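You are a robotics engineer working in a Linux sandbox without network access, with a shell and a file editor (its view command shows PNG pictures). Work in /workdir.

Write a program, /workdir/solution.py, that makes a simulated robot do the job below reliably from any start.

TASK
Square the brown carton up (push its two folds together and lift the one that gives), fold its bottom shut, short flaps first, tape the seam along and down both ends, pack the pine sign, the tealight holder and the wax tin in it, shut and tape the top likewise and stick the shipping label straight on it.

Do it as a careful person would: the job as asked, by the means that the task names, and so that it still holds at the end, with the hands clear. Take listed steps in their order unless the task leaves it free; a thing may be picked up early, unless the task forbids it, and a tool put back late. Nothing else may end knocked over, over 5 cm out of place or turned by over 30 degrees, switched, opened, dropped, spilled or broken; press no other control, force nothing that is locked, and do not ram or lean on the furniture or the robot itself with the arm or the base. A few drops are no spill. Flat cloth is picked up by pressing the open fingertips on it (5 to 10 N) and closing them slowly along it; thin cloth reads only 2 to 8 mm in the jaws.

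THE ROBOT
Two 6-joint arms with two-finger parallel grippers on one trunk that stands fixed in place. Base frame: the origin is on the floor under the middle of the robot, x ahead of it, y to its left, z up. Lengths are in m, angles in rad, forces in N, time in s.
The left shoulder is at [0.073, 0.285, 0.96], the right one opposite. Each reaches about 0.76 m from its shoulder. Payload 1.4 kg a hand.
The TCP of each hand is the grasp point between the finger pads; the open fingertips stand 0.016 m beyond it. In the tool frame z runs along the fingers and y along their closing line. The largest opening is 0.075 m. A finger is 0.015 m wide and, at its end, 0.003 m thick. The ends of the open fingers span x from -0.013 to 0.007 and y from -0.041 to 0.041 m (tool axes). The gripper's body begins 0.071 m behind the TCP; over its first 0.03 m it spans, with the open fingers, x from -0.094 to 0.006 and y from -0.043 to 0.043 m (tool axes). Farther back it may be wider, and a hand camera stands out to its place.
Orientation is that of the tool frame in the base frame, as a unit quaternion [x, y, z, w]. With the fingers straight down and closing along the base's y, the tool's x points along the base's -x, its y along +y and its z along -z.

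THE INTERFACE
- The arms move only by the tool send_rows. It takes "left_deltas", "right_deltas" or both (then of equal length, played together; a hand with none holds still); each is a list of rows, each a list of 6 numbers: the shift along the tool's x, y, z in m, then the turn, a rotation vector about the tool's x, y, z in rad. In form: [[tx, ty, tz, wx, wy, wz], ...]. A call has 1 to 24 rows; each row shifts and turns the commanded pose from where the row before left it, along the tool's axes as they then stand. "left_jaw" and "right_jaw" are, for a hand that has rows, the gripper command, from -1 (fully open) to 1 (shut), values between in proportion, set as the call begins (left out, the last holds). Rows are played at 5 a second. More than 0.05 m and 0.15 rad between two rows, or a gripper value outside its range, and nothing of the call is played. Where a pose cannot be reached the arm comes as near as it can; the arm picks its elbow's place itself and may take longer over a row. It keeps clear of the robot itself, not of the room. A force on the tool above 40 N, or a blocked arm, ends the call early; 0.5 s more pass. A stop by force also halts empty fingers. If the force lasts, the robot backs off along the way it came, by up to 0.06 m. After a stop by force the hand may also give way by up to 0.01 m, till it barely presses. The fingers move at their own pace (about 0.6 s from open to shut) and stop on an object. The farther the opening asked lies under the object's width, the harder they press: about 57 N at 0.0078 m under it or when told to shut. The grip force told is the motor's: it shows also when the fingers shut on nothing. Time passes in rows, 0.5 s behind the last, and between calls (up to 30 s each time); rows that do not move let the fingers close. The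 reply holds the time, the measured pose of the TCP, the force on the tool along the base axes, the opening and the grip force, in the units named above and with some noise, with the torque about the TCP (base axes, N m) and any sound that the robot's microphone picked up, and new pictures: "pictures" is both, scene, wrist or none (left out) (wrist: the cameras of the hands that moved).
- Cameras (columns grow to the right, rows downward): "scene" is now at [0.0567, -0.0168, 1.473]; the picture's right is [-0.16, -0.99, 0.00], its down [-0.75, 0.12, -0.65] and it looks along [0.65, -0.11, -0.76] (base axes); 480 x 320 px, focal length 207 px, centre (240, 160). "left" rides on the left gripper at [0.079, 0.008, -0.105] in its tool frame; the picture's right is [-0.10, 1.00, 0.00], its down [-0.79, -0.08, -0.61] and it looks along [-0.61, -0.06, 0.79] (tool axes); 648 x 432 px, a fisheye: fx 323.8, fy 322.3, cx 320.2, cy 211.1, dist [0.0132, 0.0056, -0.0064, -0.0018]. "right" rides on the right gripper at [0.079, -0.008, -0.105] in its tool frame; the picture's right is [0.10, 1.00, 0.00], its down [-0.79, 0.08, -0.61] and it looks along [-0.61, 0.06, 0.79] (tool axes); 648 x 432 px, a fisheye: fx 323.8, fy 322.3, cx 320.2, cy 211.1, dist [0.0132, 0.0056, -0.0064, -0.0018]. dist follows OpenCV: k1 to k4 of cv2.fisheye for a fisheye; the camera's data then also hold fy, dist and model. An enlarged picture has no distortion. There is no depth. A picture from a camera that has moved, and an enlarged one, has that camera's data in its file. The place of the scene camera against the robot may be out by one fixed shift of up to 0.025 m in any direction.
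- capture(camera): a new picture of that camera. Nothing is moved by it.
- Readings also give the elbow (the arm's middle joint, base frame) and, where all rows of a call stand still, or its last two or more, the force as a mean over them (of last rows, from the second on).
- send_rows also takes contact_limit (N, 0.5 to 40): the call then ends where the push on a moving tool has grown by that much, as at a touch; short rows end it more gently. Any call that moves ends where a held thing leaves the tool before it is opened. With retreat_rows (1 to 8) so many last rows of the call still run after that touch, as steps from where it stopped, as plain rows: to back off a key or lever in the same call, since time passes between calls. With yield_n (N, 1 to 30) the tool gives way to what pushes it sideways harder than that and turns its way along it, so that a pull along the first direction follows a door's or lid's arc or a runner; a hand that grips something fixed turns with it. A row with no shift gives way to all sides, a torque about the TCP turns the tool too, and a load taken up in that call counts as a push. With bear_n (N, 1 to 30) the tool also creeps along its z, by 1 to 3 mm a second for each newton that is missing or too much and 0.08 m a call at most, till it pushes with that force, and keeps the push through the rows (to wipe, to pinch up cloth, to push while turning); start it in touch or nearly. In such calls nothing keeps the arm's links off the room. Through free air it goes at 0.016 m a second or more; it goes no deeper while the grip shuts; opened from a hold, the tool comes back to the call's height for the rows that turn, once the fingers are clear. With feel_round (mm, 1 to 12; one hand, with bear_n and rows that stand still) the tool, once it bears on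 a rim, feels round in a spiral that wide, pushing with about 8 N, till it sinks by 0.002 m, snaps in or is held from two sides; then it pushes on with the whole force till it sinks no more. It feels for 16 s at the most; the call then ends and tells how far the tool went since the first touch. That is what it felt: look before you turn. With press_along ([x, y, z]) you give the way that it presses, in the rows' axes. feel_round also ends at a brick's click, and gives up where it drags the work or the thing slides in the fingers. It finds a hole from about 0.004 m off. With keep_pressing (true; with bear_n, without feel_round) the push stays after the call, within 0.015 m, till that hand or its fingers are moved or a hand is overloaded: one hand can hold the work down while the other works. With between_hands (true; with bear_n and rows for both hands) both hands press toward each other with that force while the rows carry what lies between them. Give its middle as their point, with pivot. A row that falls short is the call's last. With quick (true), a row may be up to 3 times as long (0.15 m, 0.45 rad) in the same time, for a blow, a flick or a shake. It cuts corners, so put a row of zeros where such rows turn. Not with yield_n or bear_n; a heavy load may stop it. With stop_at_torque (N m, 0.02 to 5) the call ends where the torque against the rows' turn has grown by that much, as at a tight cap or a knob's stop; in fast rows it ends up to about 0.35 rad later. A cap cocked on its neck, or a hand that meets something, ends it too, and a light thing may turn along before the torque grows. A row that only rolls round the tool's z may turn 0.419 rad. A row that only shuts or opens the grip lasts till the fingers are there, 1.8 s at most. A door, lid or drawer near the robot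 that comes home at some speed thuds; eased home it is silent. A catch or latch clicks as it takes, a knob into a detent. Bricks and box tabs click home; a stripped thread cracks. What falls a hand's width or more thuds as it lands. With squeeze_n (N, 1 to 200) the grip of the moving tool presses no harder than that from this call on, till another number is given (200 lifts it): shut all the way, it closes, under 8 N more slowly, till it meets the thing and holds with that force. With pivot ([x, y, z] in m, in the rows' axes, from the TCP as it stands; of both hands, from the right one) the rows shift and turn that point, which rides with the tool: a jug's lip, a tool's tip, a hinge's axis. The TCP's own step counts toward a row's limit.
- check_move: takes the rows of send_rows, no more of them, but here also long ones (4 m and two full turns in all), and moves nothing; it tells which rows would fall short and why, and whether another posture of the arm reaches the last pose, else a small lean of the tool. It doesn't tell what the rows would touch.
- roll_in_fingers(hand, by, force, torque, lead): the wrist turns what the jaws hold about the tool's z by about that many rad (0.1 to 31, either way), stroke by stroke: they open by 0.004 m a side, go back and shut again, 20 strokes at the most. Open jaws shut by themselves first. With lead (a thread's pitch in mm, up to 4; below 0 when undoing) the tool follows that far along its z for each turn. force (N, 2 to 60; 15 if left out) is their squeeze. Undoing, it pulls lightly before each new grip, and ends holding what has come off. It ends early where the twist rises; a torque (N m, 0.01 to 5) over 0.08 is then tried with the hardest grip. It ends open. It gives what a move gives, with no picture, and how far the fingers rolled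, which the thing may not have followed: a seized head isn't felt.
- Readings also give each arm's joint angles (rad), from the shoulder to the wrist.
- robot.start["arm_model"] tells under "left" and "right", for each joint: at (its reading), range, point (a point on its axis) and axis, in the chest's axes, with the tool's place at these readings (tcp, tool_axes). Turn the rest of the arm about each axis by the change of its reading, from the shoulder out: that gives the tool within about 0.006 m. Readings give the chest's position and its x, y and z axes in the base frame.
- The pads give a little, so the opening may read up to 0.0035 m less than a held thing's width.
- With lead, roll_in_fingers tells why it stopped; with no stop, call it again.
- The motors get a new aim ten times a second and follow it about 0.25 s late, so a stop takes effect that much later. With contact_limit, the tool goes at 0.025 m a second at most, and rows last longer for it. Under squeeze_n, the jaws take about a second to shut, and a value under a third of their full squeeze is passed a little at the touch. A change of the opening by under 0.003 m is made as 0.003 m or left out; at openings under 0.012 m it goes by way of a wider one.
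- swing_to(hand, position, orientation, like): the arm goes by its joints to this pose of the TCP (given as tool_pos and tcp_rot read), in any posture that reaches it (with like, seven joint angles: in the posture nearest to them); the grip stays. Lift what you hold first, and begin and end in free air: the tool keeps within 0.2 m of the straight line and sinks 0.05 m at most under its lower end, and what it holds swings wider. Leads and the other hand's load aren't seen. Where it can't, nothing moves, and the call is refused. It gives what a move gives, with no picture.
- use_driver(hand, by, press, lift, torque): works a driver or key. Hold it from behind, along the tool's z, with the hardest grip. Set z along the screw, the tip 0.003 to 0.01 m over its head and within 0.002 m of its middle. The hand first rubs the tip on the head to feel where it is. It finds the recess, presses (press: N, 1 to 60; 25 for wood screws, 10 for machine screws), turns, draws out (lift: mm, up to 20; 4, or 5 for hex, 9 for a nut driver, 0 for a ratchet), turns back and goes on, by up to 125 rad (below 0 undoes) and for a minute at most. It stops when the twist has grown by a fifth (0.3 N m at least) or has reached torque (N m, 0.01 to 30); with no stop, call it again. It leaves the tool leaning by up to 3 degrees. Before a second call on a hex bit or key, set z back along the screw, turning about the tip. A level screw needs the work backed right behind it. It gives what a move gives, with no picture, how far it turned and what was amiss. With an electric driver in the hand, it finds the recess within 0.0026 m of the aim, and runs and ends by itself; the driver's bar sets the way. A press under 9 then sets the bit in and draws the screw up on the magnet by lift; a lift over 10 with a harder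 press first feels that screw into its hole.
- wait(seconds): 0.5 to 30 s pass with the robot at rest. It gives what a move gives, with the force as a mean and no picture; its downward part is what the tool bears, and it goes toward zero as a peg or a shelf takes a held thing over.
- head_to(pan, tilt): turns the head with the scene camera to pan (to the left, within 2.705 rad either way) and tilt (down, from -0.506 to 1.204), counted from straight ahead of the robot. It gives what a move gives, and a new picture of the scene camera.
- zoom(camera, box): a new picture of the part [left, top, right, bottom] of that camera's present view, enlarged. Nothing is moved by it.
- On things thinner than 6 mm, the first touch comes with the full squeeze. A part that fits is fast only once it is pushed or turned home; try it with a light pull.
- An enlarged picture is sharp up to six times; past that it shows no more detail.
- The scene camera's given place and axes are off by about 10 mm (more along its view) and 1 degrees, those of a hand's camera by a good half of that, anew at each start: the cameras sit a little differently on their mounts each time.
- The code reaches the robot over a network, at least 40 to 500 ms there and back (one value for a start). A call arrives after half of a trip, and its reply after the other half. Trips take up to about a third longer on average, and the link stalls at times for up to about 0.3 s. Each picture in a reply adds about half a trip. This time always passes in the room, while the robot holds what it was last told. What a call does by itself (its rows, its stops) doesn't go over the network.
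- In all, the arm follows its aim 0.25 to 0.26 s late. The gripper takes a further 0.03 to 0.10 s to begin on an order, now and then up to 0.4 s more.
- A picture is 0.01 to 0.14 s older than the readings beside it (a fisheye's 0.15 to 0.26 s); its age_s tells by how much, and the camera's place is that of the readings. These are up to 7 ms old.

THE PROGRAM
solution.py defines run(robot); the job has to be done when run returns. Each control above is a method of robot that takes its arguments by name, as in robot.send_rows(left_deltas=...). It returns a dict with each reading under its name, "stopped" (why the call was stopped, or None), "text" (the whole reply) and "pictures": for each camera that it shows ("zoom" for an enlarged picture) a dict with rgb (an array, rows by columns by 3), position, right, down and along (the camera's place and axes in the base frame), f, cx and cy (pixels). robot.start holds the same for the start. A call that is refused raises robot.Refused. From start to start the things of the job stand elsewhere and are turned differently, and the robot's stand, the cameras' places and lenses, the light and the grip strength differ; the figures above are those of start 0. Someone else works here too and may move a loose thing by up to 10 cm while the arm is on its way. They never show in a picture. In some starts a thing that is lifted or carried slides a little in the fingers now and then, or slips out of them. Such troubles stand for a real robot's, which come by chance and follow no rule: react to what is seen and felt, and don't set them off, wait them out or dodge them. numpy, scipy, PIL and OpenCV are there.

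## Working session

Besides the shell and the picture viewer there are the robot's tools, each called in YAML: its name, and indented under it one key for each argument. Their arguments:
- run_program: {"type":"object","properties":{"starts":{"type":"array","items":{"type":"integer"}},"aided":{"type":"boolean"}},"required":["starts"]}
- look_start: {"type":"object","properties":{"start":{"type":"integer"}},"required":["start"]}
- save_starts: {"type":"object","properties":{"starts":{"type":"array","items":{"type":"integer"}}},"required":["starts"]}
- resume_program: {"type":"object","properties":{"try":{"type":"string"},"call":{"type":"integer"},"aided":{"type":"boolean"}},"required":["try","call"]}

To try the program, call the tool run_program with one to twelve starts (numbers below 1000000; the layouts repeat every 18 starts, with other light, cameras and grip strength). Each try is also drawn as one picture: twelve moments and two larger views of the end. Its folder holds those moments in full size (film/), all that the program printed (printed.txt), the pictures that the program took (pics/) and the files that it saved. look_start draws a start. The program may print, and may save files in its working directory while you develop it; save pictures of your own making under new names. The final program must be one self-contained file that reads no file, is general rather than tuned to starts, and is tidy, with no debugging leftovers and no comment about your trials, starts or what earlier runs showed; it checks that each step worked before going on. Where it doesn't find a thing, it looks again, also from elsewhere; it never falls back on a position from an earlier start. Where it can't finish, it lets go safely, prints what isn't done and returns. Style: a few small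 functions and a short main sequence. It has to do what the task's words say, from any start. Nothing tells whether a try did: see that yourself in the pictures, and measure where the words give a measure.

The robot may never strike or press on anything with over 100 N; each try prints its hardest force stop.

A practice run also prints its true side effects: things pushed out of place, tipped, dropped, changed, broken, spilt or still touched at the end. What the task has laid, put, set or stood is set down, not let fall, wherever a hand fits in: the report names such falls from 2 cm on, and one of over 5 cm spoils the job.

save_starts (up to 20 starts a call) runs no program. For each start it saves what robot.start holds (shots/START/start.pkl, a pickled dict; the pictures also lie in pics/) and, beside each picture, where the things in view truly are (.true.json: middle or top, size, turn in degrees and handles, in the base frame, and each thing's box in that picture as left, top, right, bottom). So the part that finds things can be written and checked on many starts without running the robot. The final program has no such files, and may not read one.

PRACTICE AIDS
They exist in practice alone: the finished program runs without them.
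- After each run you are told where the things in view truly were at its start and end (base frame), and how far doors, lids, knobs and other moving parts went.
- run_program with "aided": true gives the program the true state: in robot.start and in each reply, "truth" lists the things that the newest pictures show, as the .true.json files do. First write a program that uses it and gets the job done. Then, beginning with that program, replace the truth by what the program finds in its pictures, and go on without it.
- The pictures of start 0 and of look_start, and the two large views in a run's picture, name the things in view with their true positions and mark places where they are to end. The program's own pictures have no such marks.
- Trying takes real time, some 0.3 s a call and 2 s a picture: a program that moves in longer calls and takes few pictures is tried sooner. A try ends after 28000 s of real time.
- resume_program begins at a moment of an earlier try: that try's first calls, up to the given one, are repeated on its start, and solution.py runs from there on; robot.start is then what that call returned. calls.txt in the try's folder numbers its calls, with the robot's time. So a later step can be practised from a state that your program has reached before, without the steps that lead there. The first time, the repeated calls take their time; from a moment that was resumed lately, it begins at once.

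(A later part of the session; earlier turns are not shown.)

```bash
cd /workdir && ls -la src dev && cat src/a_geometry.py src/b_arms.py
```

```text
dev:
total 468
drwxr-xr-x  2 agent agent  4096 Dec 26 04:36 .
drwxr-xr-x 10 agent agent  4096 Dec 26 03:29 ..
-rw-r--r--  1 agent agent 12257 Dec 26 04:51 aid.py
-rw-r--r--  1 agent agent   167 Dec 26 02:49 b.sh
-rw-r--r--  1 agent agent  1858 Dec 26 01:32 col.py
-rw-r--r--  1 agent agent   928 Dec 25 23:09 e1.py
-rw-r--r--  1 agent agent  2251 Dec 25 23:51 e10.py
-rw-r--r--  1 agent agent  1756 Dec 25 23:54 e11.py
-rw-r--r--  1 agent agent  1650 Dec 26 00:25 e12.py
-rw-r--r--  1 agent agent   137 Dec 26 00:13 e13.py
-rw-r--r--  1 agent agent  1692 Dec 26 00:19 e14.py
-rw-r--r--  1 agent agent   953 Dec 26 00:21 e15.py
-rw-r--r--  1 agent agent  1245 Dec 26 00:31 e16.py
-rw-r--r--  1 agent agent   695 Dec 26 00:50 e17.py
-rw-r--r--  1 agent agent   925 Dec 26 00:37 e18.py
-rw-r--r--  1 agent agent  1165 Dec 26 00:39 e19.py
-rw-r--r--  1 agent agent  1492 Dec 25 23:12 e2.py
-rw-r--r--  1 agent agent  1347 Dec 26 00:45 e20.py
-rw-r--r--  1 agent agent   150 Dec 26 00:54 e21.py
-rw-r--r--  1 agent agent  2380 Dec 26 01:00 e22.py
-rw-r--r--  1 agent agent  1159 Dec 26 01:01 e23.py
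-rw-r--r--  1 agent agent   922 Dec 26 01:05 e24.py
-rw-r--r--  1 agent agent   188 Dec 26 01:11 e25.py
-rw-r--r--  1 agent agent  2017 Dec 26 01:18 e26.py
-rw-r--r--  1 agent agent  1503 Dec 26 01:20 e27.py
-rw-r--r--  1 agent agent   662 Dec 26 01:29 e28.py
-rw-r--r--  1 agent agent   917 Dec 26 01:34 e29.py
-rw-r--r--  1 agent agent  1727 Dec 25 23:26 e3.py
-rw-r--r--  1 agent agent  2005 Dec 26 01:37 e30.py
-rw-r--r--  1 agent agent  1377 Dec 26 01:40 e31.py
-rw-r--r--  1 agent agent   868 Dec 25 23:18 e4.py
-rw-r--r--  1 agent agent  2321 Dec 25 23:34 e5.py
-rw-r--r--  1 agent agent  1893 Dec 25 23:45 e6.py
-rw-r--r--  1 agent agent  2136 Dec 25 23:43 e7.py
-rw-r--r--  1 agent agent  1196 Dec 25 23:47 e8.py
-rw-r--r--  1 agent agent  1228 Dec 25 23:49 e9.py
-rw-r--r--  1 agent agent   731 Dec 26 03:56 f1.py
-rw-r--r--  1 agent agent   559 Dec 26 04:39 f2.py
-rw-r--r--  1 agent agent   747 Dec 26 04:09 f3.py
-rw-r--r--  1 agent agent  1055 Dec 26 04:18 f4.py
-rw-r--r--  1 agent agent  1135 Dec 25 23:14 fitj.py
-rw-r--r--  1 agent agent  1895 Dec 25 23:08 kin.py
-rwxr-xr-x  1 agent agent   159 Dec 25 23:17 last.sh
-rw-r--r--  1 agent agent   652 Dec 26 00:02 lay.py
-rw-r--r--  1 agent agent  4433 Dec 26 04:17 lay0.pkl
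-rw-r--r--  1 agent agent  4373 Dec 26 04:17 lay1.pkl
-rw-r--r--  1 agent agent  4350 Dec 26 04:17 lay10.pkl
-rw-r--r--  1 agent agent  4359 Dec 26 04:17 lay11.pkl
-rw-r--r--  1 agent agent  4413 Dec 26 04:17 lay12.pkl
-rw-r--r--  1 agent agent  4025 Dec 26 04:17 lay13.pkl
-rw-r--r--  1 agent agent  4427 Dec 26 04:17 lay14.pkl
-rw-r--r--  1 agent agent  4444 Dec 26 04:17 lay15.pkl
-rw-r--r--  1 agent agent  4364 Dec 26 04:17 lay16.pkl
-rw-r--r--  1 agent agent  4351 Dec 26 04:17 lay17.pkl
-rw-r--r--  1 agent agent  4237 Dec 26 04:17 lay2.pkl
-rw-r--r--  1 agent agent  4322 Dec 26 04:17 lay3.pkl
-rw-r--r--  1 agent agent  4128 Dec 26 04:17 lay4.pkl
-rw-r--r--  1 agent agent  4172 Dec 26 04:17 lay5.pkl
-rw-r--r--  1 agent agent  4321 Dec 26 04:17 lay6.pkl
-rw-r--r--  1 agent agent  4326 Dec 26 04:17 lay7.pkl
-rw-r--r--  1 agent agent  4411 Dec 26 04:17 lay8.pkl
-rw-r--r--  1 agent agent  4337 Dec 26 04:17 lay9.pkl
-rw-r--r--  1 agent agent  1365 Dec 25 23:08 lib0.py
-rw-r--r--  1 agent agent  7665 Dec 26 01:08 lib1.py
-rw-r--r--  1 agent agent  3353 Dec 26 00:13 lib2.py
-rw-r--r--  1 agent agent 12676 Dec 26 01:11 lib3.py
-rw-r--r--  1 agent agent  2497 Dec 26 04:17 lo.py
-rw-r--r--  1 agent agent   553 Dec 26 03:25 m1.py
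-rw-r--r--  1 agent agent   662 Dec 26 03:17 m2.py
-rw-r--r--  1 agent agent   312 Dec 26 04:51 m3.py
-rw-r--r--  1 agent agent   142 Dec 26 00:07 mk.sh
-rw-r--r--  1 agent agent   507 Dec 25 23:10 mont.py
-rw-r--r--  1 agent agent   701 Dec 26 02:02 mounts.pkl
-rw-r--r--  1 agent agent   625 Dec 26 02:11 o.py
-rw-r--r--  1 agent agent  1257 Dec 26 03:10 off.py
-rw-r--r--  1 agent agent  1142 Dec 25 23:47 ortho.py
-rwxr-xr-x  1 agent agent    75 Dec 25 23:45 p.sh
-rw-r--r--  1 agent agent  1310 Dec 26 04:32 p1.py
-rw-r--r--  1 agent agent   458 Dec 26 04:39 p2.py
-rw-r--r--  1 agent agent  1089 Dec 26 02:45 r1.py
-rw-r--r--  1 agent agent  1673 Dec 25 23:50 s1.py
-rw-r--r--  1 agent agent   487 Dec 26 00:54 s2.py
-rw-r--r--  1 agent agent  1660 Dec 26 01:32 s3.py
-rw-r--r--  1 agent agent   456 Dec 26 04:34 sub.py
-rw-r--r--  1 agent agent  2371 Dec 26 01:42 t1.py
-rw-r--r--  1 agent agent  1651 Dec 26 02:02 t2.py
-rw-r--r--  1 agent agent  1200 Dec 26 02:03 t3.py
-rw-r--r--  1 agent agent  1077 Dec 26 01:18 tp.py
-rw-r--r--  1 agent agent   369 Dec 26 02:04 v1.py
-rw-r--r--  1 agent agent  1355 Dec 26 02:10 v2.py
-rw-r--r--  1 agent agent   572 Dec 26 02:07 v3.py
-rw-r--r--  1 agent agent   960 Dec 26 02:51 v4.py
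-rw-r--r--  1 agent agent  3977 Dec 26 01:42 vis.py
-rw-r--r--  1 agent agent  1815 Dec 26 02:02 vt.py

src:
total 116
drwxr-xr-x  2 agent agent  4096 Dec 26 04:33 .
drwxr-xr-x 10 agent agent  4096 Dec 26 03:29 ..
-rw-r--r--  1 agent agent  2345 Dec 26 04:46 a_geometry.py
-rw-r--r--  1 agent agent 14211 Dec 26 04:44 b_arms.py
-rw-r--r--  1 agent agent  4603 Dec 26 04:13 c_things.py
-rw-r--r--  1 agent agent 12446 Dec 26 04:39 d_eyes.py
-rw-r--r--  1 agent agent  7441 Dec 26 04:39 d_find.py
-rw-r--r--  1 agent agent  8014 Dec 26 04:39 d_head.py
-rw-r--r--  1 agent agent 10613 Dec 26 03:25 e_square.py
-rw-r--r--  1 agent agent  8852 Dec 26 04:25 f_turn.py
-rw-r--r--  1 agent agent  8325 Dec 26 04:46 g_flaps.py
-rw-r--r--  1 agent agent  6394 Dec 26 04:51 h_tape.py
-rw-r--r--  1 agent agent  3654 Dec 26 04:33 i_pack.py
"""Square up a flat carton, close and tape its bottom, pack it, close and tape its top, and label it."""
import functools
import itertools
from collections import namedtuple

import cv2
import numpy as np
from scipy.optimize import least_squares
from scipy.spatial.transform import Rotation as Rot

# ---------------------------------------------------------------- geometry

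AHEAD, LEFT, UP = np.eye(3)
ZERO = np.zeros(3)
SIDE = {'left': 1.0, 'right': -1.0}
OTHER = {'left': 'right', 'right': 'left'}
TABLE = 0.74
BOARD = TABLE + 0.015
TIP = np.array([-0.003, 0.0, 0.016])


class Trouble(Exception):
    """A step did not go as planned."""


def expect(holds, what):
    if not holds:
        raise Trouble(what)


def norm(v):
    return np.linalg.norm(v, axis=-1)


def unit(v):
    return np.asarray(v, float) / norm(v)[..., None]


def cos(degrees):
    return np.cos(np.radians(degrees))


def sin(degrees):
    return np.sin(np.radians(degrees))


def wrap(degrees, period=360):
    return (degrees + period / 2) % period - period / 2


def turn(axis, degrees):
    return Rot.from_rotvec(unit(axis) * np.radians(degrees)).as_matrix()


def yawed(degrees):
    c, s = cos(degrees), sin(degrees)
    return np.array([[c, -s, 0], [s, c, 0], [0, 0, 1]])


def yaw_of(v):
    return np.degrees(np.arctan2(v[1], v[0]))


def frame(z, x):
    """Axes with the given z, and with x as near to the given x as can be."""
    z = unit(z)
    x = unit(x - z * (x @ z))
    return np.column_stack([x, np.cross(z, x), z])


def on_table(point):
    return np.array([point[0], point[1], TABLE])


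class Pose(namedtuple('Pose', 'point axes force at', defaults=(ZERO, TIP))):
    """Where the work point `at` (tool axes) is to be, how the tool is turned, and with what force it pushes."""

    @property
    def tcp(self):
        return self.point - self.axes @ self.at

    def moved(self, by):
        return self._replace(point=self.point + by)

    def back(self, by):
        return self.moved(-by * self.axes[:, 2])

    def pushing(self, force):
        return self._replace(force=force)


class Block(namedtuple('Block', 'middle axes half')):
    """A thing's bounding box."""

    def gap(self, points):
        out = np.abs((points - self.middle) @ self.axes) - self.half
        return norm(np.maximum(out, 0)) + np.minimum(out.max(-1), 0)


# ---------------------------------------------------------------- the arms

LOW = np.array([-2.5, -1.536, 0.3, -1.536, -1.536, -2.059])
HIGH = np.array([2.5, 2.059, 3.054, 1.536, 1.536, 2.059])
DRAG = np.array([0.005, 0.016, 0.019, 0.02, 0.018, 0.013])
STIFFNESS = np.array([80.0, 80, 80, 10, 10, 10])
PLATE = Block(np.array([-0.04, 0, 0.875]), np.eye(3), np.array([0.2, 0.42, 0.022]))
PALM = [(x, y, -0.085, 0.016) for x in (-0.08, -0.044, -0.008) for y in (-0.035, 0, 0.035)]
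PALM += [(0.085, 0, -0.112, 0.022), (0.04, 0, -0.12, 0.01), (-0.044, 0, -0.11, 0.03), (-0.044, 0, -0.166, 0.03)]
FINGER = np.array([(-0.044, 0.034, -0.068, 0.014), (-0.032, 0.021, -0.046, 0.014), (-0.018, 0.008, -0.022, 0.011)])
BODY_BALLS = 11 + len(PALM) + 2 * len(FINGER) + 2


def shoulder(hand):
    return np.array([0.06, 0.3 * SIDE[hand], 0.96])


def chain(hand, q):
    """The tool's place and axes, and points along the arm, for joint angles q."""
    yaw, lift, elbow, pitch, side, roll = np.moveaxis(q, -1, 0)[..., None]
    out = np.cos(yaw) * AHEAD + np.sin(yaw) * LEFT

    def ray(angle):
        return np.cos(angle) * out + np.sin(angle) * UP

    fore = np.pi / 2 - lift - elbow
    points = [shoulder(hand) + 0.02 * out]
    for length, angle in ((0.264, fore + elbow), (0.06, fore + np.pi / 2), (0.245, fore), (0.074, fore - pitch)):
        points.append(points[-1] + length * ray(angle))
    z = np.cos(side) * ray(fore - pitch) + np.sin(side) * np.cross(UP, out)
    under = ray(fore - pitch - np.pi / 2)
    x = np.cos(roll) * under + np.sin(roll) * np.cross(z, under)
    return points[-1] + 0.044 * x + 0.1662 * z, np.stack([x, np.cross(z, x), z], -1), points


def solve(hand, tcp, axes):
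    """Joint angles for a pose, and by how much the tightest joint keeps within its range."""
    x, z = axes[..., 0], axes[..., 2]
    w = tcp - 0.1662 * z - 0.044 * x - shoulder(hand)
    out = unit(w * [1, 1, 0])
    side = np.arcsin(np.clip((z * np.cross(UP, out)).sum(-1), -1, 1))
    dip = np.arctan2(-z[..., 2], (z * out).sum(-1))
    r, h = norm(w[..., :2]) - 0.02 - 0.074 * np.cos(dip), w[..., 2] + 0.074 * np.sin(dip)
    a, b, d = 0.264, np.hypot(0.245, 0.06), np.hypot(r, h)
    upper = np.arctan2(h, r) + np.arccos(np.clip((a * a + d * d - b * b) / (2 * a * d), -1, 1))
    fore = np.arctan2(h - a * np.sin(upper), r - a * np.cos(upper)) - np.arctan2(0.06, 0.245)
    under = -np.sin(dip)[..., None] * out - np.cos(dip)[..., None] * UP
    roll = np.arctan2((x * np.cross(z, under)).sum(-1), (x * under).sum(-1))
    q = np.stack([np.arctan2(w[..., 1], w[..., 0]), np.pi / 2 - upper, upper - fore, dip + fore, side, roll], -1)
    return q, np.minimum(np.minimum(q - LOW, HIGH - q).min(-1), 10 * (a + b - d))


def joints(hand, poses):
    return solve(hand, np.array([p.tcp for p in poses]), np.array([p.axes for p in poses]))


def jacobian(hand, q, at):
    tcp, axes, _ = chain(hand, q + 1e-4 * np.eye(7, 6))
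    points = tcp + axes @ at
    return (points[:6] - points[6]) / 1e-4


def balls(hand, q, opening=0.0, held=()):
    """Balls (x, y, z, radius) that fill the arm, the hand and what it holds, all but the fingertips."""
    tcp, axes, (root, elbow, bend, wrist, knuckle) = chain(hand, q)
    fingers = [(FINGER + [0, opening / 2, 0, 0]) * [1, k, 1, 1] for k in (-1, 1)]
    tool = np.vstack([PALM, *fingers, np.reshape(held, (-1, 4))])
    links = [(root, elbow, k, 0.042) for k in (0.4, 0.7, 1)] + [(bend, wrist, k / 6, 0.037) for k in range(7)]
    links += [(wrist, knuckle, 0.6, 0.042)]
    middles = np.concatenate([np.stack([a + k * (b - a) for a, b, k, _ in links], -2),
                              tcp[..., None, :] + tool[:, :3] @ np.swapaxes(axes, -1, -2)], -2)
    radii = np.broadcast_to([link[3] for link in links] + list(tool[:, 3]), middles.shape[:-1])
    return np.concatenate([middles, radii[..., None]], -1)


def apart(a, b):
    a, b = a[..., :, None, :], b[..., None, :, :]
    return (norm(a[..., :3] - b[..., :3]) - a[..., 3] - b[..., 3]).min((-1, -2))


class Arm:
    """One soft arm. It is led ahead of its joints' friction and bent by the force that is wanted."""

    def __init__(self, name, tcp, axes):
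        self.name = name
        self.opening, self.held, self.weight, self.weight_at = 0.075, (), 0.0, ZERO
        self.restart(tcp, axes)

    def restart(self, tcp, axes, sure=False):
        self.command, self.aim, self.sure = (tcp, axes), Pose(tcp + axes @ TIP, axes), sure
        self.lead, self.bias = np.zeros(6), ZERO

    def take(self, held=(), weight=0.0, weight_at=ZERO):
        self.held, self.weight, self.weight_at = held, weight, weight_at

    def balls(self, q):
        tips = [(-0.003, k * self.opening / 2, 0.008, 0.01) for k in (-1, 1)]
        return balls(self.name, q, self.opening, [*tips, *self.held])

    def row(self, aim):
        """Step the command toward aim, and give that step as a row."""
        before, q = joints(self.name, [self.aim, aim])[0]
        self.aim, self.lead = aim, np.clip(self.lead + 8 * (q - before), -DRAG, DRAG)
        torque = jacobian(self.name, q, aim.at) @ aim.force + self.weight * jacobian(self.name, q, self.weight_at) @ UP
        q = solve(self.name, aim.tcp + self.bias, aim.axes)[0] + self.lead + torque / STIFFNESS
        tcp, axes, _ = chain(self.name, np.clip(q, LOW + 0.02, HIGH - 0.02))
        p, R = self.command
        shift, spin = R.T @ (tcp - p), Rot.from_matrix(R.T @ axes).as_rotvec()
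        k = 1 / max(1, norm(shift) / 0.049, norm(spin) / 0.148)
        self.command = p + k * R @ shift, R @ Rot.from_rotvec(k * spin).as_matrix()
        return [float(k * v) for v in (*shift, *spin)]


def between(a, b, k):
    start = a.tcp + a.axes @ b.at
    spin = Rot.from_matrix(a.axes.T @ b.axes).as_rotvec()
    return Pose(start + k * (b.point - start), a.axes @ Rot.from_rotvec(k * spin).as_matrix(),
                a.force + k * (b.force - a.force), b.at)


def row_count(a, b, step):
    shift = norm(a.tcp + a.axes @ b.at - b.point) / step
    spin = Rot.from_matrix(a.axes.T @ b.axes).magnitude() / min(0.13, 0.06 + 3 * step)
    return int(np.ceil(max(1, shift, spin, norm(b.force - a.force) / 2.5) - 1e-6))


class Arms:
    """Both arms, the newest readings, and the things that the arms have to keep clear of."""

    def __init__(self, robot):
        self.robot, self.reply, self.things, self.heard = robot, robot.start, {}, set()
        self.arm = {hand: Arm(hand, *self.reading(hand)) for hand in SIDE}
        self.chance = np.random.default_rng(0)

    def reading(self, hand):
        return np.array(self.reply[hand + '_tool_pos']), Rot.from_quat(self.reply[hand + '_tcp_rot']).as_matrix()

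    def aim(self, hand):
        return self.arm[hand].aim

    def where(self, hand, at=None):
        tcp, axes = self.reading(hand)
        return tcp + axes @ (self.aim(hand).at if at is None else at)

    def lag(self, hand):
        return self.aim(hand).point - self.where(hand)

    def gap(self, hand):
        return self.reply[hand + '_finger_gap']

    def body(self, hand):
        return self.arm[hand].balls(solve(hand, *self.reading(hand))[0])

    def move(self, step=0.03, rest=0, opening=None, **ways):
        """Lead each named hand through its pose or list of poses; two hands keep in step."""
        ways = {h: [self.aim(h)] + ([w] if isinstance(w, Pose) else list(w)) for h, w in ways.items()}
        rows = {hand: [] for hand in ways}
        for i in range(1, min(map(len, ways.values()))):
            count = max(row_count(w[i - 1], w[i], step) for w in ways.values())
            for hand, w in ways.items():
                rows[hand] += [self.arm[hand].row(between(w[i - 1], w[i], (k + 1) / count)) for k in range(count)]
        jaws = {} if opening is None else opening if isinstance(opening, dict) else dict.fromkeys(ways, opening)
        for hand, width in jaws.items():
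            self.arm[hand].opening = width
        rows = {hand + '_deltas': r + [[0.0] * 6] * rest for hand, r in rows.items()}
        jaws = {hand + '_jaw': 1 - width / 0.0375 for hand, width in jaws.items()}
        for i in range(0, max(map(len, rows.values())), 24):
            self.reply = self.robot.send_rows(**{key: r[i:i + 24] for key, r in rows.items()}, **jaws)
            self.heard.update(word for line in self.reply['text'].split('\n') if line.startswith('heard') for word in line.replace(',', ' ').split())
            if self.reply['stopped'] or 'out of reach' in self.reply['text']:
                for hand in ways:
                    self.arm[hand].restart(*self.reading(hand))
                raise Trouble('the arm was stopped: ' + (self.reply['stopped'] or 'out of reach'))

    def grip(self, **openings):
        self.move(rest=4, opening=openings, **{hand: self.aim(hand) for hand in openings})

    def trim(self, hand, *directions):
        """Make up for what the hand lags behind its aim, in all directions or in the given ones."""
        lag, arm = self.lag(hand), self.arm[hand]
        arm.bias = np.clip(arm.bias + 0.8 * (sum(d * (d @ lag) for d in directions) if directions else lag), -0.03, 0.03)

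    def reach(self, step=0.012, **poses):
        """Move hands through free air to their poses, and make up for what they fall short."""
        self.move(step=step, rest=1, **poses)
        for _ in range(2):
            if max(norm(self.lag(hand)) for hand in poses) < 0.005:
                return
            for hand in poses:
                self.trim(hand)
            self.move(rest=2, **poses)

    def clearance(self, body, ignore=()):
        middles, radii = body[..., :3], body[..., 3]
        gaps = [thing.gap(middles) for name, thing in self.things.items() if name not in ignore]
        gaps = np.min([middles[..., 2] - TABLE, PLATE.gap(middles), *gaps], 0) - radii
        return np.minimum(gaps.min(-1), apart(body[..., :2, :], body[..., 11:, :]))

    def room(self, ignore=(), opening=0.0, **ways):
        """How much room (m) the arms have in the tightest of these poses; a joint near its end counts as tight."""
        rooms, bodies = [], []
        for hand, poses in ways.items():
            q, margin = joints(hand, poses)
            width = opening.get(hand, 0.0) if isinstance(opening, dict) else opening
            bodies.append(balls(hand, q, width, self.arm[hand].held))
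            rooms += [margin.min() / 6, self.clearance(bodies[-1], ignore).min()]
        return min(rooms + [apart(*bodies).min() + 0.01] if len(bodies) == 2 else rooms)

    def route(self, hand, goal, other, ignore):
        """Joint angles along a smooth way to goal that keeps clear of the things and of the other arm's way."""
        arm, t = self.arm[hand], np.linspace(0, 1, len(other))[:, None]
        a, b = np.clip(joints(hand, [arm.aim, goal])[0], LOW, HIGH)

        def way(bends):
            return np.clip(a + t * (b - a) + 3 * t * (1 - t) * ((1 - t) * bends[:, :1] + t * bends[:, 1:]), LOW, HIGH)

        def shortfall(bends):
            body = arm.balls(way(bends))
            gaps = np.minimum(self.clearance(body, ignore), apart(body[..., 5::2, :], other[..., 5::2, :]) - 0.015)
            need = np.minimum(gaps[0, 0] + 0.12 * t.T, gaps[0, -1] + 0.12 * (1 - t.T))
            return np.maximum(np.minimum(need, 0.03) - gaps, 0).max(1)

        raised = np.array([joints(hand, [pose.back(0.02).moved(by * UP) for pose in (arm.aim, goal)])[0] for by in (0.05, 0.12)])
        tries = np.concatenate([np.zeros((1, 2, 6)), raised - [(2 * a + b) / 3, (a + 2 * b) / 3]])
        for spread in (0.35, 0.35, 0.25, 0.25, 0.15, 0.15, 0.1, 0.1):
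            best = tries[None, np.argmin(100 * shortfall(tries) + 0.2 * norm(tries).sum(1))]
            if shortfall(best)[0] < 0.002:
                break
            tries = np.concatenate([best, best + spread * self.chance.normal(size=(100, 2, 6))])
        return way(best)[0]

    def travel(self, opening=None, ignore=(), **goals):
        """Bring hands through free air to their goals, and settle them there."""
        for hand in goals:
            if not self.arm[hand].sure:
                self.resume(hand)
        bodies, ways = {hand: np.repeat(self.body(hand)[None], 17, 0) for hand in SIDE}, {}
        for hand, goal in goals.items():
            ways[hand] = self.route(hand, goal, bodies[OTHER[hand]], ignore)
            bodies[hand] = self.arm[hand].balls(ways[hand])
            self.arm[hand].bias = ZERO
        stride = max(np.abs(np.diff(q, axis=0)).max() for q in ways.values())
        every = max(k for k in (1, 2, 4) if k == 1 or k * stride < 0.12)
        for hand, q in ways.items():
            tcp, axes, _ = chain(hand, q[every:-1:every])
            ways[hand] = [Pose(p, R, ZERO, ZERO) for p, R in zip(tcp, axes)] + [goals[hand]]
        self.move(step=0.045, rest=1, opening=opening, **ways)
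        for hand in goals:
            self.trim(hand)

    def resume(self, hand):
        """Tell the arm its pose anew, as the command is not known after a stop."""
        tcp, axes, _ = chain(hand, np.clip(solve(hand, *self.reading(hand))[0], LOW + 0.02, HIGH - 0.02))
        self.reply = self.robot.swing_to(hand=hand, position=tcp.tolist(), orientation=Rot.from_matrix(axes).as_quat().tolist())
        self.arm[hand].restart(tcp, axes, sure=True)

    def withdraw(self, *hands, by=0.04):
        """Ease off, and draw the fingers back and up out of the work."""
        aims = {hand: self.aim(hand).pushing(ZERO) for hand in hands}
        self.move(step=0.015, **{hand: [aim, aim.back(by).moved(0.4 * by * UP)] for hand, aim in aims.items()})

    def park(self, *hands):
        """Take hands up and aside, out of the head's view."""
        self.travel(**{h: Pose(np.array([0.22, 0.5 * SIDE[h], 0.985]), down(50 * SIDE[h])) for h in hands or SIDE})


def down(yaw=0.0):
    """Fingers straight down, the hand's camera on the side that is nearest at yaw 0."""
    return yawed(yaw) @ np.diag([-1.0, 1, -1])


def in_step(*moments):
    return {hand: [moment[hand] for moment in moments] for hand in moments[0]}


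def best(score, *choices):
    """The combination of choices that scores highest; of equals, the first."""
    return max(itertools.product(*choices), key=lambda c: score(*c))
```

```bash
cd /workdir && cat src/c_things.py src/d_eyes.py
```

```text
# ---------------------------------------------------------------- the things

LYING, BOTTOM_UP, LYING_TAPED, UPRIGHT = range(4)
NEAR, FAR, LEFT_END, RIGHT_END = range(4)
HALF_LENGTH, HALF_WIDTH, LONG_HINGE, SHORT_HINGE, FLAP = 0.105, 0.075, 0.051, 0.047, 0.075
CARD, FLAT = 0.0035, 2
OPEN, SHUT = (0, 0, 0, 0), (90, 90, 90, 90)


class Carton(namedtuple('Carton', 'foot yaw turns skew flaps taped', defaults=(90, OPEN, False))):
    """foot: the middle of the side it rests on. turns: how often it has been tipped away from the robot.
    skew: the angle between its walls. flaps: how far the four flaps that point up are folded in; taped: whether for good."""

    @property
    def axes(self):
        return yawed(self.yaw)

    @property
    def across(self):
        return self.axes[:, 0]

    @property
    def along(self):
        return self.axes[:, 1]

    @property
    def middle(self):
        if self.turns == LYING:
            return self.foot + HALF_WIDTH * (sin(self.skew) * UP - cos(self.skew) * self.along) + CARD * UP
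        return self.foot + {BOTTOM_UP: LONG_HINGE + FLAP, LYING_TAPED: HALF_WIDTH + CARD, UPRIGHT: 0.054}[self.turns] * UP

    @property
    def top(self):
        return self.middle + 0.053 * UP

    def fold(self, skew):
        """Where the fold that gives is, with the lying carton opened to skew."""
        return self.foot - (HALF_LENGTH + 0.15 * cos(skew)) * self.along + (0.15 * sin(skew) + CARD) * UP

    def faces(self):
        """Walls and flaps, each as a corner and two sides."""
        axis, along, side = (self.axes @ turn(LEFT, 90 * self.turns)).T
        slant = sin(self.skew) * side - cos(self.skew) * along
        end = sin(self.skew) * along + cos(self.skew) * side
        sign = -1 if self.turns == UPRIGHT else 1
        walls = [(-sign * HALF_WIDTH * slant, 2 * HALF_LENGTH * along, -sign * side, LONG_HINGE),
                 (sign * HALF_WIDTH * slant, 2 * HALF_LENGTH * along, sign * side, LONG_HINGE),
                 (HALF_LENGTH * along, 2 * HALF_WIDTH * slant, end, SHORT_HINGE),
                 (-HALF_LENGTH * along, 2 * HALF_WIDTH * slant, -end, SHORT_HINGE)]
        bottom = self.flaps if self.turns == BOTTOM_UP else OPEN if self.turns == LYING else SHUT
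        top = self.flaps if self.turns == UPRIGHT else OPEN
        faces = []
        for (middle, run, out, hinge), *angles in zip(walls, bottom, top):
            corner = self.middle + middle + 0.003 * out - run / 2
            faces.append((corner - hinge * axis, run, 2 * hinge * axis))
            faces += [(corner + k * hinge * axis + 0.015 * run, 0.97 * run, FLAP * (k * cos(a) * axis - sin(a) * out))
                      for k, a in zip((-1, 1), angles)]
        return np.array(faces)

    def corners(self):
        faces = self.faces()
        return np.vstack([faces[:, 0] + a * faces[:, 1] + b * faces[:, 2] for a in (0, 0.5, 1) for b in (0, 1)])

    def block(self):
        corners = self.corners() @ self.axes
        return Block(self.axes @ (corners.max(0) + corners.min(0)) / 2, self.axes, np.ptp(corners, axis=0) / 2)


ROLLER = 0.012
ROLL = np.array([-0.109, 0.059, 0])
GUN_BALLS = [(x, 0.0335, 0, 0.016) for x in np.linspace(-0.165, -0.282, 5)] + [(-0.025, 0.018, 0, 0.026), (-0.06, 0.03, 0, 0.028)]
GUN_BALLS = np.array(GUN_BALLS + [(*(ROLL + 0.028 * yawed(a)[0]), 0.03) for a in range(0, 360, 60)])


class Gun(namedtuple('Gun', 'roller axes')):
    """The tape gun. Its x runs from the handle to the roller, its y toward the roll's side."""

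    def block(self):
        return Block(self.roller + self.axes @ [-0.1415, 0.0505, 0], self.axes, np.array([0.154, 0.063, 0.029]))


class Hold(namedtuple('Hold', 'at axes')):
    """The gun's roller and axes in the tool's axes."""

    def pose(self, gun, force=ZERO):
        return Pose(gun.roller, gun.axes @ self.axes.T, force, self.at)

    def gun(self, tcp, axes):
        return Gun(tcp + axes @ self.at, axes @ self.axes)

    def load(self):
        held = np.column_stack([self.at + GUN_BALLS[:, :3] @ self.axes.T, GUN_BALLS[:, 3]])
        return held, 4.5, self.at + self.axes @ [-0.125, 0.045, 0]


def handle_hold(side, slant, behind):
    """A hold on the handle, with the hand's camera toward the roller (side -1) or away from it (side 1)."""
    z, y = np.array([cos(slant), 0, -sin(slant)]), side * LEFT
    axes = np.array([np.cross(y, z), y, z])
    return Hold(-axes @ ([-behind, 0.0335, 0] + 0.002 * z), axes)


GOODS = {'pine sign': (0.14, 0.05, 0.019), 'tealight holder': (0.052, 0.052, 0.04), 'wax tin': (0.056, 0.056, 0.028)}
LABEL = (0.114, 0.076, 0.0002)

# ---------------------------------------------------------------- seeing

NO_FACES, NOTHING = np.zeros((0, 3, 3)), np.zeros((0, 2, 3))


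def above(values, level, width):
    return 0.5 + 0.5 * np.tanh((values - level) / width)


def sides(faces):
    """The four sides of each face (corner, side, side), as lines (start, run)."""
    o, u, v = np.moveaxis(faces, 1, 0)
    return np.stack([np.concatenate([o, o + v, o, o + u]), np.concatenate([u, u, v, v])], 1)


def solid(faces, lines=NOTHING):
    """A shape: its faces, and the lines at which edges are to be seen."""
    return faces, np.concatenate([sides(faces), lines])


def box_faces(block):
    """The top and the four upright faces of a block."""
    a, b, c = (2 * block.axes * block.half).T
    o = block.middle - (a + b + c) / 2
    return np.array([(o + c, a, b), (o, a, c), (o + b, a, c), (o, b, c), (o + a, b, c)])


def ring(middle, axes, radius, count=20):
    """A circle about the axes' z, as lines."""
    angles = np.linspace(0, 360, count + 1)
    points = middle + 1.008 * radius * (np.outer(cos(angles), axes[:, 0]) + np.outer(sin(angles), axes[:, 1]))
    return np.stack([points[:-1], np.diff(points, axis=0)], 1)


class Sketch:
    """Points on the edges and spots on the faces of a shape, as far as an eye sees them."""

    def __init__(self, shape, eye, pitch=0.008):
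        (faces, lines), self.pitch = shape, pitch
        counts = np.maximum(1, norm(lines[:, 1]) // pitch).astype(int)
        self.line = np.repeat(np.arange(len(lines)), counts)
        self.part = np.concatenate([(np.arange(n) + 0.5) / n for n in counts])[:, None]
        points = self.edges(shape)[0]
        keep = np.flatnonzero(self.in_sight(points, faces, eye))
        keep = keep[np.unique(np.round(unit(points[keep] - eye) / pitch), axis=0, return_index=True)[1]]
        self.line, self.part = self.line[keep], self.part[keep]
        self.points, self.ways = self.edges(shape)
        grid = np.array(list(itertools.product((np.arange(7) + 0.5) / 7, repeat=2)))
        spots = (faces[:, :1] + grid @ faces[:, 1:]).reshape(-1, 3)
        areas = np.abs((np.repeat(np.cross(faces[:, 1], faces[:, 2]), 49, 0) * unit(eye - spots)).sum(1)) / 49
        keep = self.in_sight(spots, faces, eye)
        self.spots, self.areas = spots[keep], areas[keep]

    def edges(self, shape):
        lines = shape[1][self.line]
        return lines[:, 0] + self.part * lines[:, 1], unit(lines[:, 1])

    @staticmethod
    def in_sight(points, faces, eye):
        normals, rays = np.cross(faces[:, 1], faces[:, 2]), eye - points
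        t = ((faces[:, 0] * normals).sum(1) - points @ normals.T) / (rays @ normals.T + 1e-15)
        hits = points[:, None] + t[..., None] * rays[:, None] - faces[:, 0]
        uv = np.einsum('pfi,fij->pfj', hits, np.linalg.pinv(faces[:, 1:]))
        return ~((t > 0.002) & (uv > 0).all(2) & (uv < 1).all(2)).any(1)


class View:
    """A picture of the head camera: where its pixels look, which colours and which edges they show."""

    def __init__(self, picture, mount=np.zeros(6), whole=None, hidden=()):
        self.picture, self.focal = picture, picture['f']
        self.centre = np.array([picture['cx'], picture['cy']]) - 0.5
        self.remount(mount)
        logs = np.log(cv2.GaussianBlur(picture['rgb'].astype(np.float32), (0, 0), 1.0) + 4)
        self.tone = np.array([logs.mean(2), logs[..., 0] - logs[..., 1], logs[..., 1] - logs[..., 2]])
        self.wood = self.wood_tone() if whole is None else whole.wood + self.tone_against(whole)
        self.open = np.ones(logs.shape[:2], np.float32)
        if whole:
            self.open[max(0, int(self.project(PLATE_EDGE + 0.008 * AHEAD)[1])):] = 0
        for ball in hidden:
            radius = self.focal * (ball[3] + 0.004) / max(0.1, (ball[:3] - self.eye) @ self.axes[:, 2])
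            cv2.circle(self.open, tuple(np.clip(self.project(ball[:3]), -9999, 9999).astype(int).tolist()), int(radius), 0, -1)
        down_slope, right_slope = np.gradient(self.tone * np.float32([1, 2, 1.5])[:, None, None], axis=(1, 2))
        xx, xy, yy = (right_slope ** 2).sum(0), (right_slope * down_slope).sum(0), (down_slope ** 2).sum(0)
        self.slopes = np.sqrt([np.abs(xx * float(sin(a) ** 2) - xy * float(sin(2 * a)) + yy * float(cos(a) ** 2)) for a in range(0, 180, 15)])
        edges = self.slopes / (self.slopes + 0.03)
        edges -= np.roll(edges, 6, 0)
        self.edges = {blur: np.array([(cv2.GaussianBlur(cv2.dilate(e, np.ones((blur, blur))), (0, 0), 0.4 * blur + 0.4) - 0.06) * self.open
                                      for e in edges]) for blur in (1, 5)}

    def remount(self, mount):
        """mount: how the camera really sits against what it tells, as a shift and a turn."""
        self.eye = self.picture['position'] + mount[:3]
        self.axes = Rot.from_rotvec(mount[3:]).as_matrix() @ np.column_stack([self.picture[k] for k in ('right', 'down', 'along')])

    def wood_tone(self):
        table = np.array(list(itertools.product(np.arange(0.36, 0.66, 0.01), np.arange(-0.75, 0.55, 0.01), [TABLE])))
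        tones = self.tones(table)
        return np.median(tones[(tones[:, 1] > 0.12) & (tones[:, 2] > 0.22)], 0)

    def tones(self, points):
        return np.column_stack([self.sample(tone, self.project(points)) for tone in self.tone])

    def tone_against(self, whole):
        """By how much this picture is lighter and tinted, where it shows the same as the first one."""
        points = self.at_height(np.array(list(itertools.product(range(8, 480, 16), range(8, 320, 16)))), TABLE)
        changes = self.tones(points) - whole.tones(points)
        changes = changes[(np.abs(changes[:, 1:]).max(1) < 0.08) & (np.abs(whole.tones(points)[:, 0] - whole.wood[0]) < 0.6)]
        return np.median(changes, 0) if len(changes) > 20 else ZERO

    def colour(self, name):
        """How surely (0 to 1) each pixel has that colour; colours are told against the table's wood."""
        light, red, yellow = self.tone - self.wood[:, None, None]
        grey = above(-red, 0.1, 0.03) * above(-yellow, 0.14, 0.03) * above(red, -0.36, 0.03)
        return {'card': lambda: above(cv2.GaussianBlur(yellow - 1.5 * red, (0, 0), 1.5), 0, 0.03) * above(yellow, -0.1, 0.03) * above(red, -0.15, 0.03),
                'wood': lambda: above(-np.abs(yellow - 2.1 * red), -0.2, 0.04) * above(yellow, -0.12, 0.03) * above(light, -0.7, 0.1),
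                'grey': lambda: grey,
                'black': lambda: grey * above(-light, -0.1, 0.1),
                'white': lambda: grey * above(light, 0.45, 0.1),
                'maroon': lambda: above(red, 0.1, 0.03) * above(-yellow, 0.15, 0.02) * above(-red, -0.4, 0.03),
                'red': lambda: above(red - 0.5 * yellow, 0.45, 0.04) * above(-yellow, 0.1, 0.04),
                'walnut': lambda: above(red, 0.12, 0.03) * above(yellow, -0.14, 0.02),
                'green': lambda: above(-red, 0.38, 0.03)}[name]().astype(np.float32)

    def project(self, points):
        d = (points - self.eye) @ self.axes
        return self.centre + self.focal * d[..., :2] / np.maximum(d[..., 2:], 0.05)

    def at_height(self, pixels, z):
        rays = ((pixels - self.centre) / self.focal) @ self.axes[:, :2].T + self.axes[:, 2]
        return self.eye + rays * (z - self.eye[2]) / np.minimum(rays[..., 2:], -0.01)

    @staticmethod
    def sample(image, pixels, layer=None):
        u, v = np.moveaxis(pixels, -1, 0).astype(np.float32)
        if layer is not None:
            height = image.shape[1]
            image, v = image.reshape(-1, image.shape[2]), np.where((v >= 0) & (v <= height - 1), v + height * layer, -9).astype(np.float32)
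        shape = (-1, u.shape[-1])
        return cv2.remap(image, u.reshape(shape), v.reshape(shape), cv2.INTER_LINEAR).reshape(u.shape) if u.size else u

    def directed(self, points, ways):
        pixels = self.project(points)
        way = self.project(points + 0.002 * ways) - pixels
        return pixels, way, np.round(np.arctan2(way[..., 1], way[..., 0]) * 12 / np.pi).astype(int) % 12

    def match(self, sketch, paint, blur, pivot=ZERO, moves=np.zeros((1, 3))):
        """How well a sketch fits the edges and the paint, for each of the moves (x, y, yaw about pivot)."""
        turns = Rot.from_euler('z', -moves[:, 2:], degrees=True).as_matrix()
        shifts = (pivot + moves * [1, 1, 0])[:, None]
        pixels, _, layer = self.directed((sketch.points - pivot) @ turns + shifts, sketch.ways @ turns)
        spots = self.sample(paint, self.project((sketch.spots - pivot) @ turns + shifts))
        return sketch.pitch * self.sample(self.edges[blur], pixels, layer).sum(1) + 25 * spots @ sketch.areas

    def paint(self, name):
        return (self.colour(name) - 0.5) * self.open

    def search(self, shape, x, paint, reach, swing, step=0.008, swing_step=5):
        """The best of the shape's placings x = (x, y, yaw, ...) on a grid, and its score."""
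        shifts, yaws = np.arange(-(reach // step), reach // step + 1) * step, np.arange(-(swing // swing_step), swing // swing_step + 1) * swing_step
        moves = np.array(list(itertools.product(shifts, shifts, yaws)))
        scores = self.match(Sketch(shape(x), self.eye, 0.012), paint, 5, on_table(x), moves)
        return np.concatenate([x[:3] + moves[scores.argmax()], x[3:]]), scores.max()

    def sightings(self, shape, reach, pitch=0.006):
        """Look across the shape's edges for the picture's; gives a function for how far a shape's edges miss those."""
        sketch = Sketch(shape, self.eye, pitch)
        pixels, way, layer = self.directed(sketch.points, sketch.ways)
        across, offsets = unit(way + 1e-9) @ [[0, 1], [-1, 0]], np.arange(-reach, reach + 0.1, 0.25)
        found = self.sample(self.edges[1], pixels[:, None] + offsets[:, None] * across[:, None], layer[:, None])
        nearest = (found * np.exp(-0.7 * (offsets / reach) ** 2)).argmax(1)
        seen = pixels + offsets[nearest, None] * across
        weight = np.clip(found[np.arange(len(found)), nearest], 0, 0.4) * (norm(way) * norm(sketch.points - self.eye) > 0.0005 * self.focal)
        return lambda shape: 2 * weight * ((self.project(sketch.edges(shape)[0]) - seen) * across).sum(1)

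    def refine(self, shape, x, spread, reaches=(6, 3, 2)):
        """Fit the numbers x of a shape to the picture's edges; spread tells how far each may be off."""
        guess, spread = np.array(x, float), np.array(spread, float)
        x = np.zeros(len(guess))
        for reach in reaches:
            miss = self.sightings(shape(guess + x * spread), reach)
            x = adjust(lambda x: miss(shape(guess + x * spread)), x)
        return guess + x * spread

    def quality(self, shape, colour):
        """How much of a shape is in view, how clear its edges are there, and how much of it has its colour."""
        sketch = Sketch(shape, self.eye)
        pixels, _, layer = self.directed(sketch.points, sketch.ways)
        shown, spots = self.sample(self.open, pixels), self.project(sketch.spots)
        areas = sketch.areas * self.sample(self.open, spots)
        return (shown.mean(), self.sample(self.edges[1], pixels, layer).sum() / (shown.sum() + 1),
                self.sample(self.colour(colour), spots) @ areas / (areas.sum() + 1e-9))

    def merit(self, shape, colour):
        shown, edges, coloured = self.quality(shape, colour)
        return min(shown, 0.4) * edges * (0.2 + coloured)

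    def peak(self, colour, z, size, near, within):
        """Where, at height z, a patch of that size shows most of a colour."""
        xs, ys = (near[k] + np.arange(-within[k], within[k], 0.004) for k in (0, 1))
        grid = np.stack(np.broadcast_arrays(xs[:, None], ys, z), -1)
        amount = self.sample(self.colour(colour) * self.open, self.project(grid))
        return grid.reshape(-1, 3)[cv2.GaussianBlur(amount, (0, 0), size / 0.012, borderType=cv2.BORDER_CONSTANT).argmax()]


def adjust(misses, x):
    """Robust Gauss-Newton steps; x is scaled so that it is expected to be about 0 +- 1."""
    for _ in range(2):
        now = misses(x)
        slope = np.column_stack([(misses(x + 0.01 * e) - now) / 0.01 for e in np.eye(len(x))])
        step = np.zeros(len(x))
        for _ in range(6):
            weighted = slope.T / (1 + ((now + slope @ step) / 0.6) ** 2)
            step = np.linalg.solve(weighted @ slope + np.eye(len(x)), -weighted @ now - x)
        x = x + step
    return x
```

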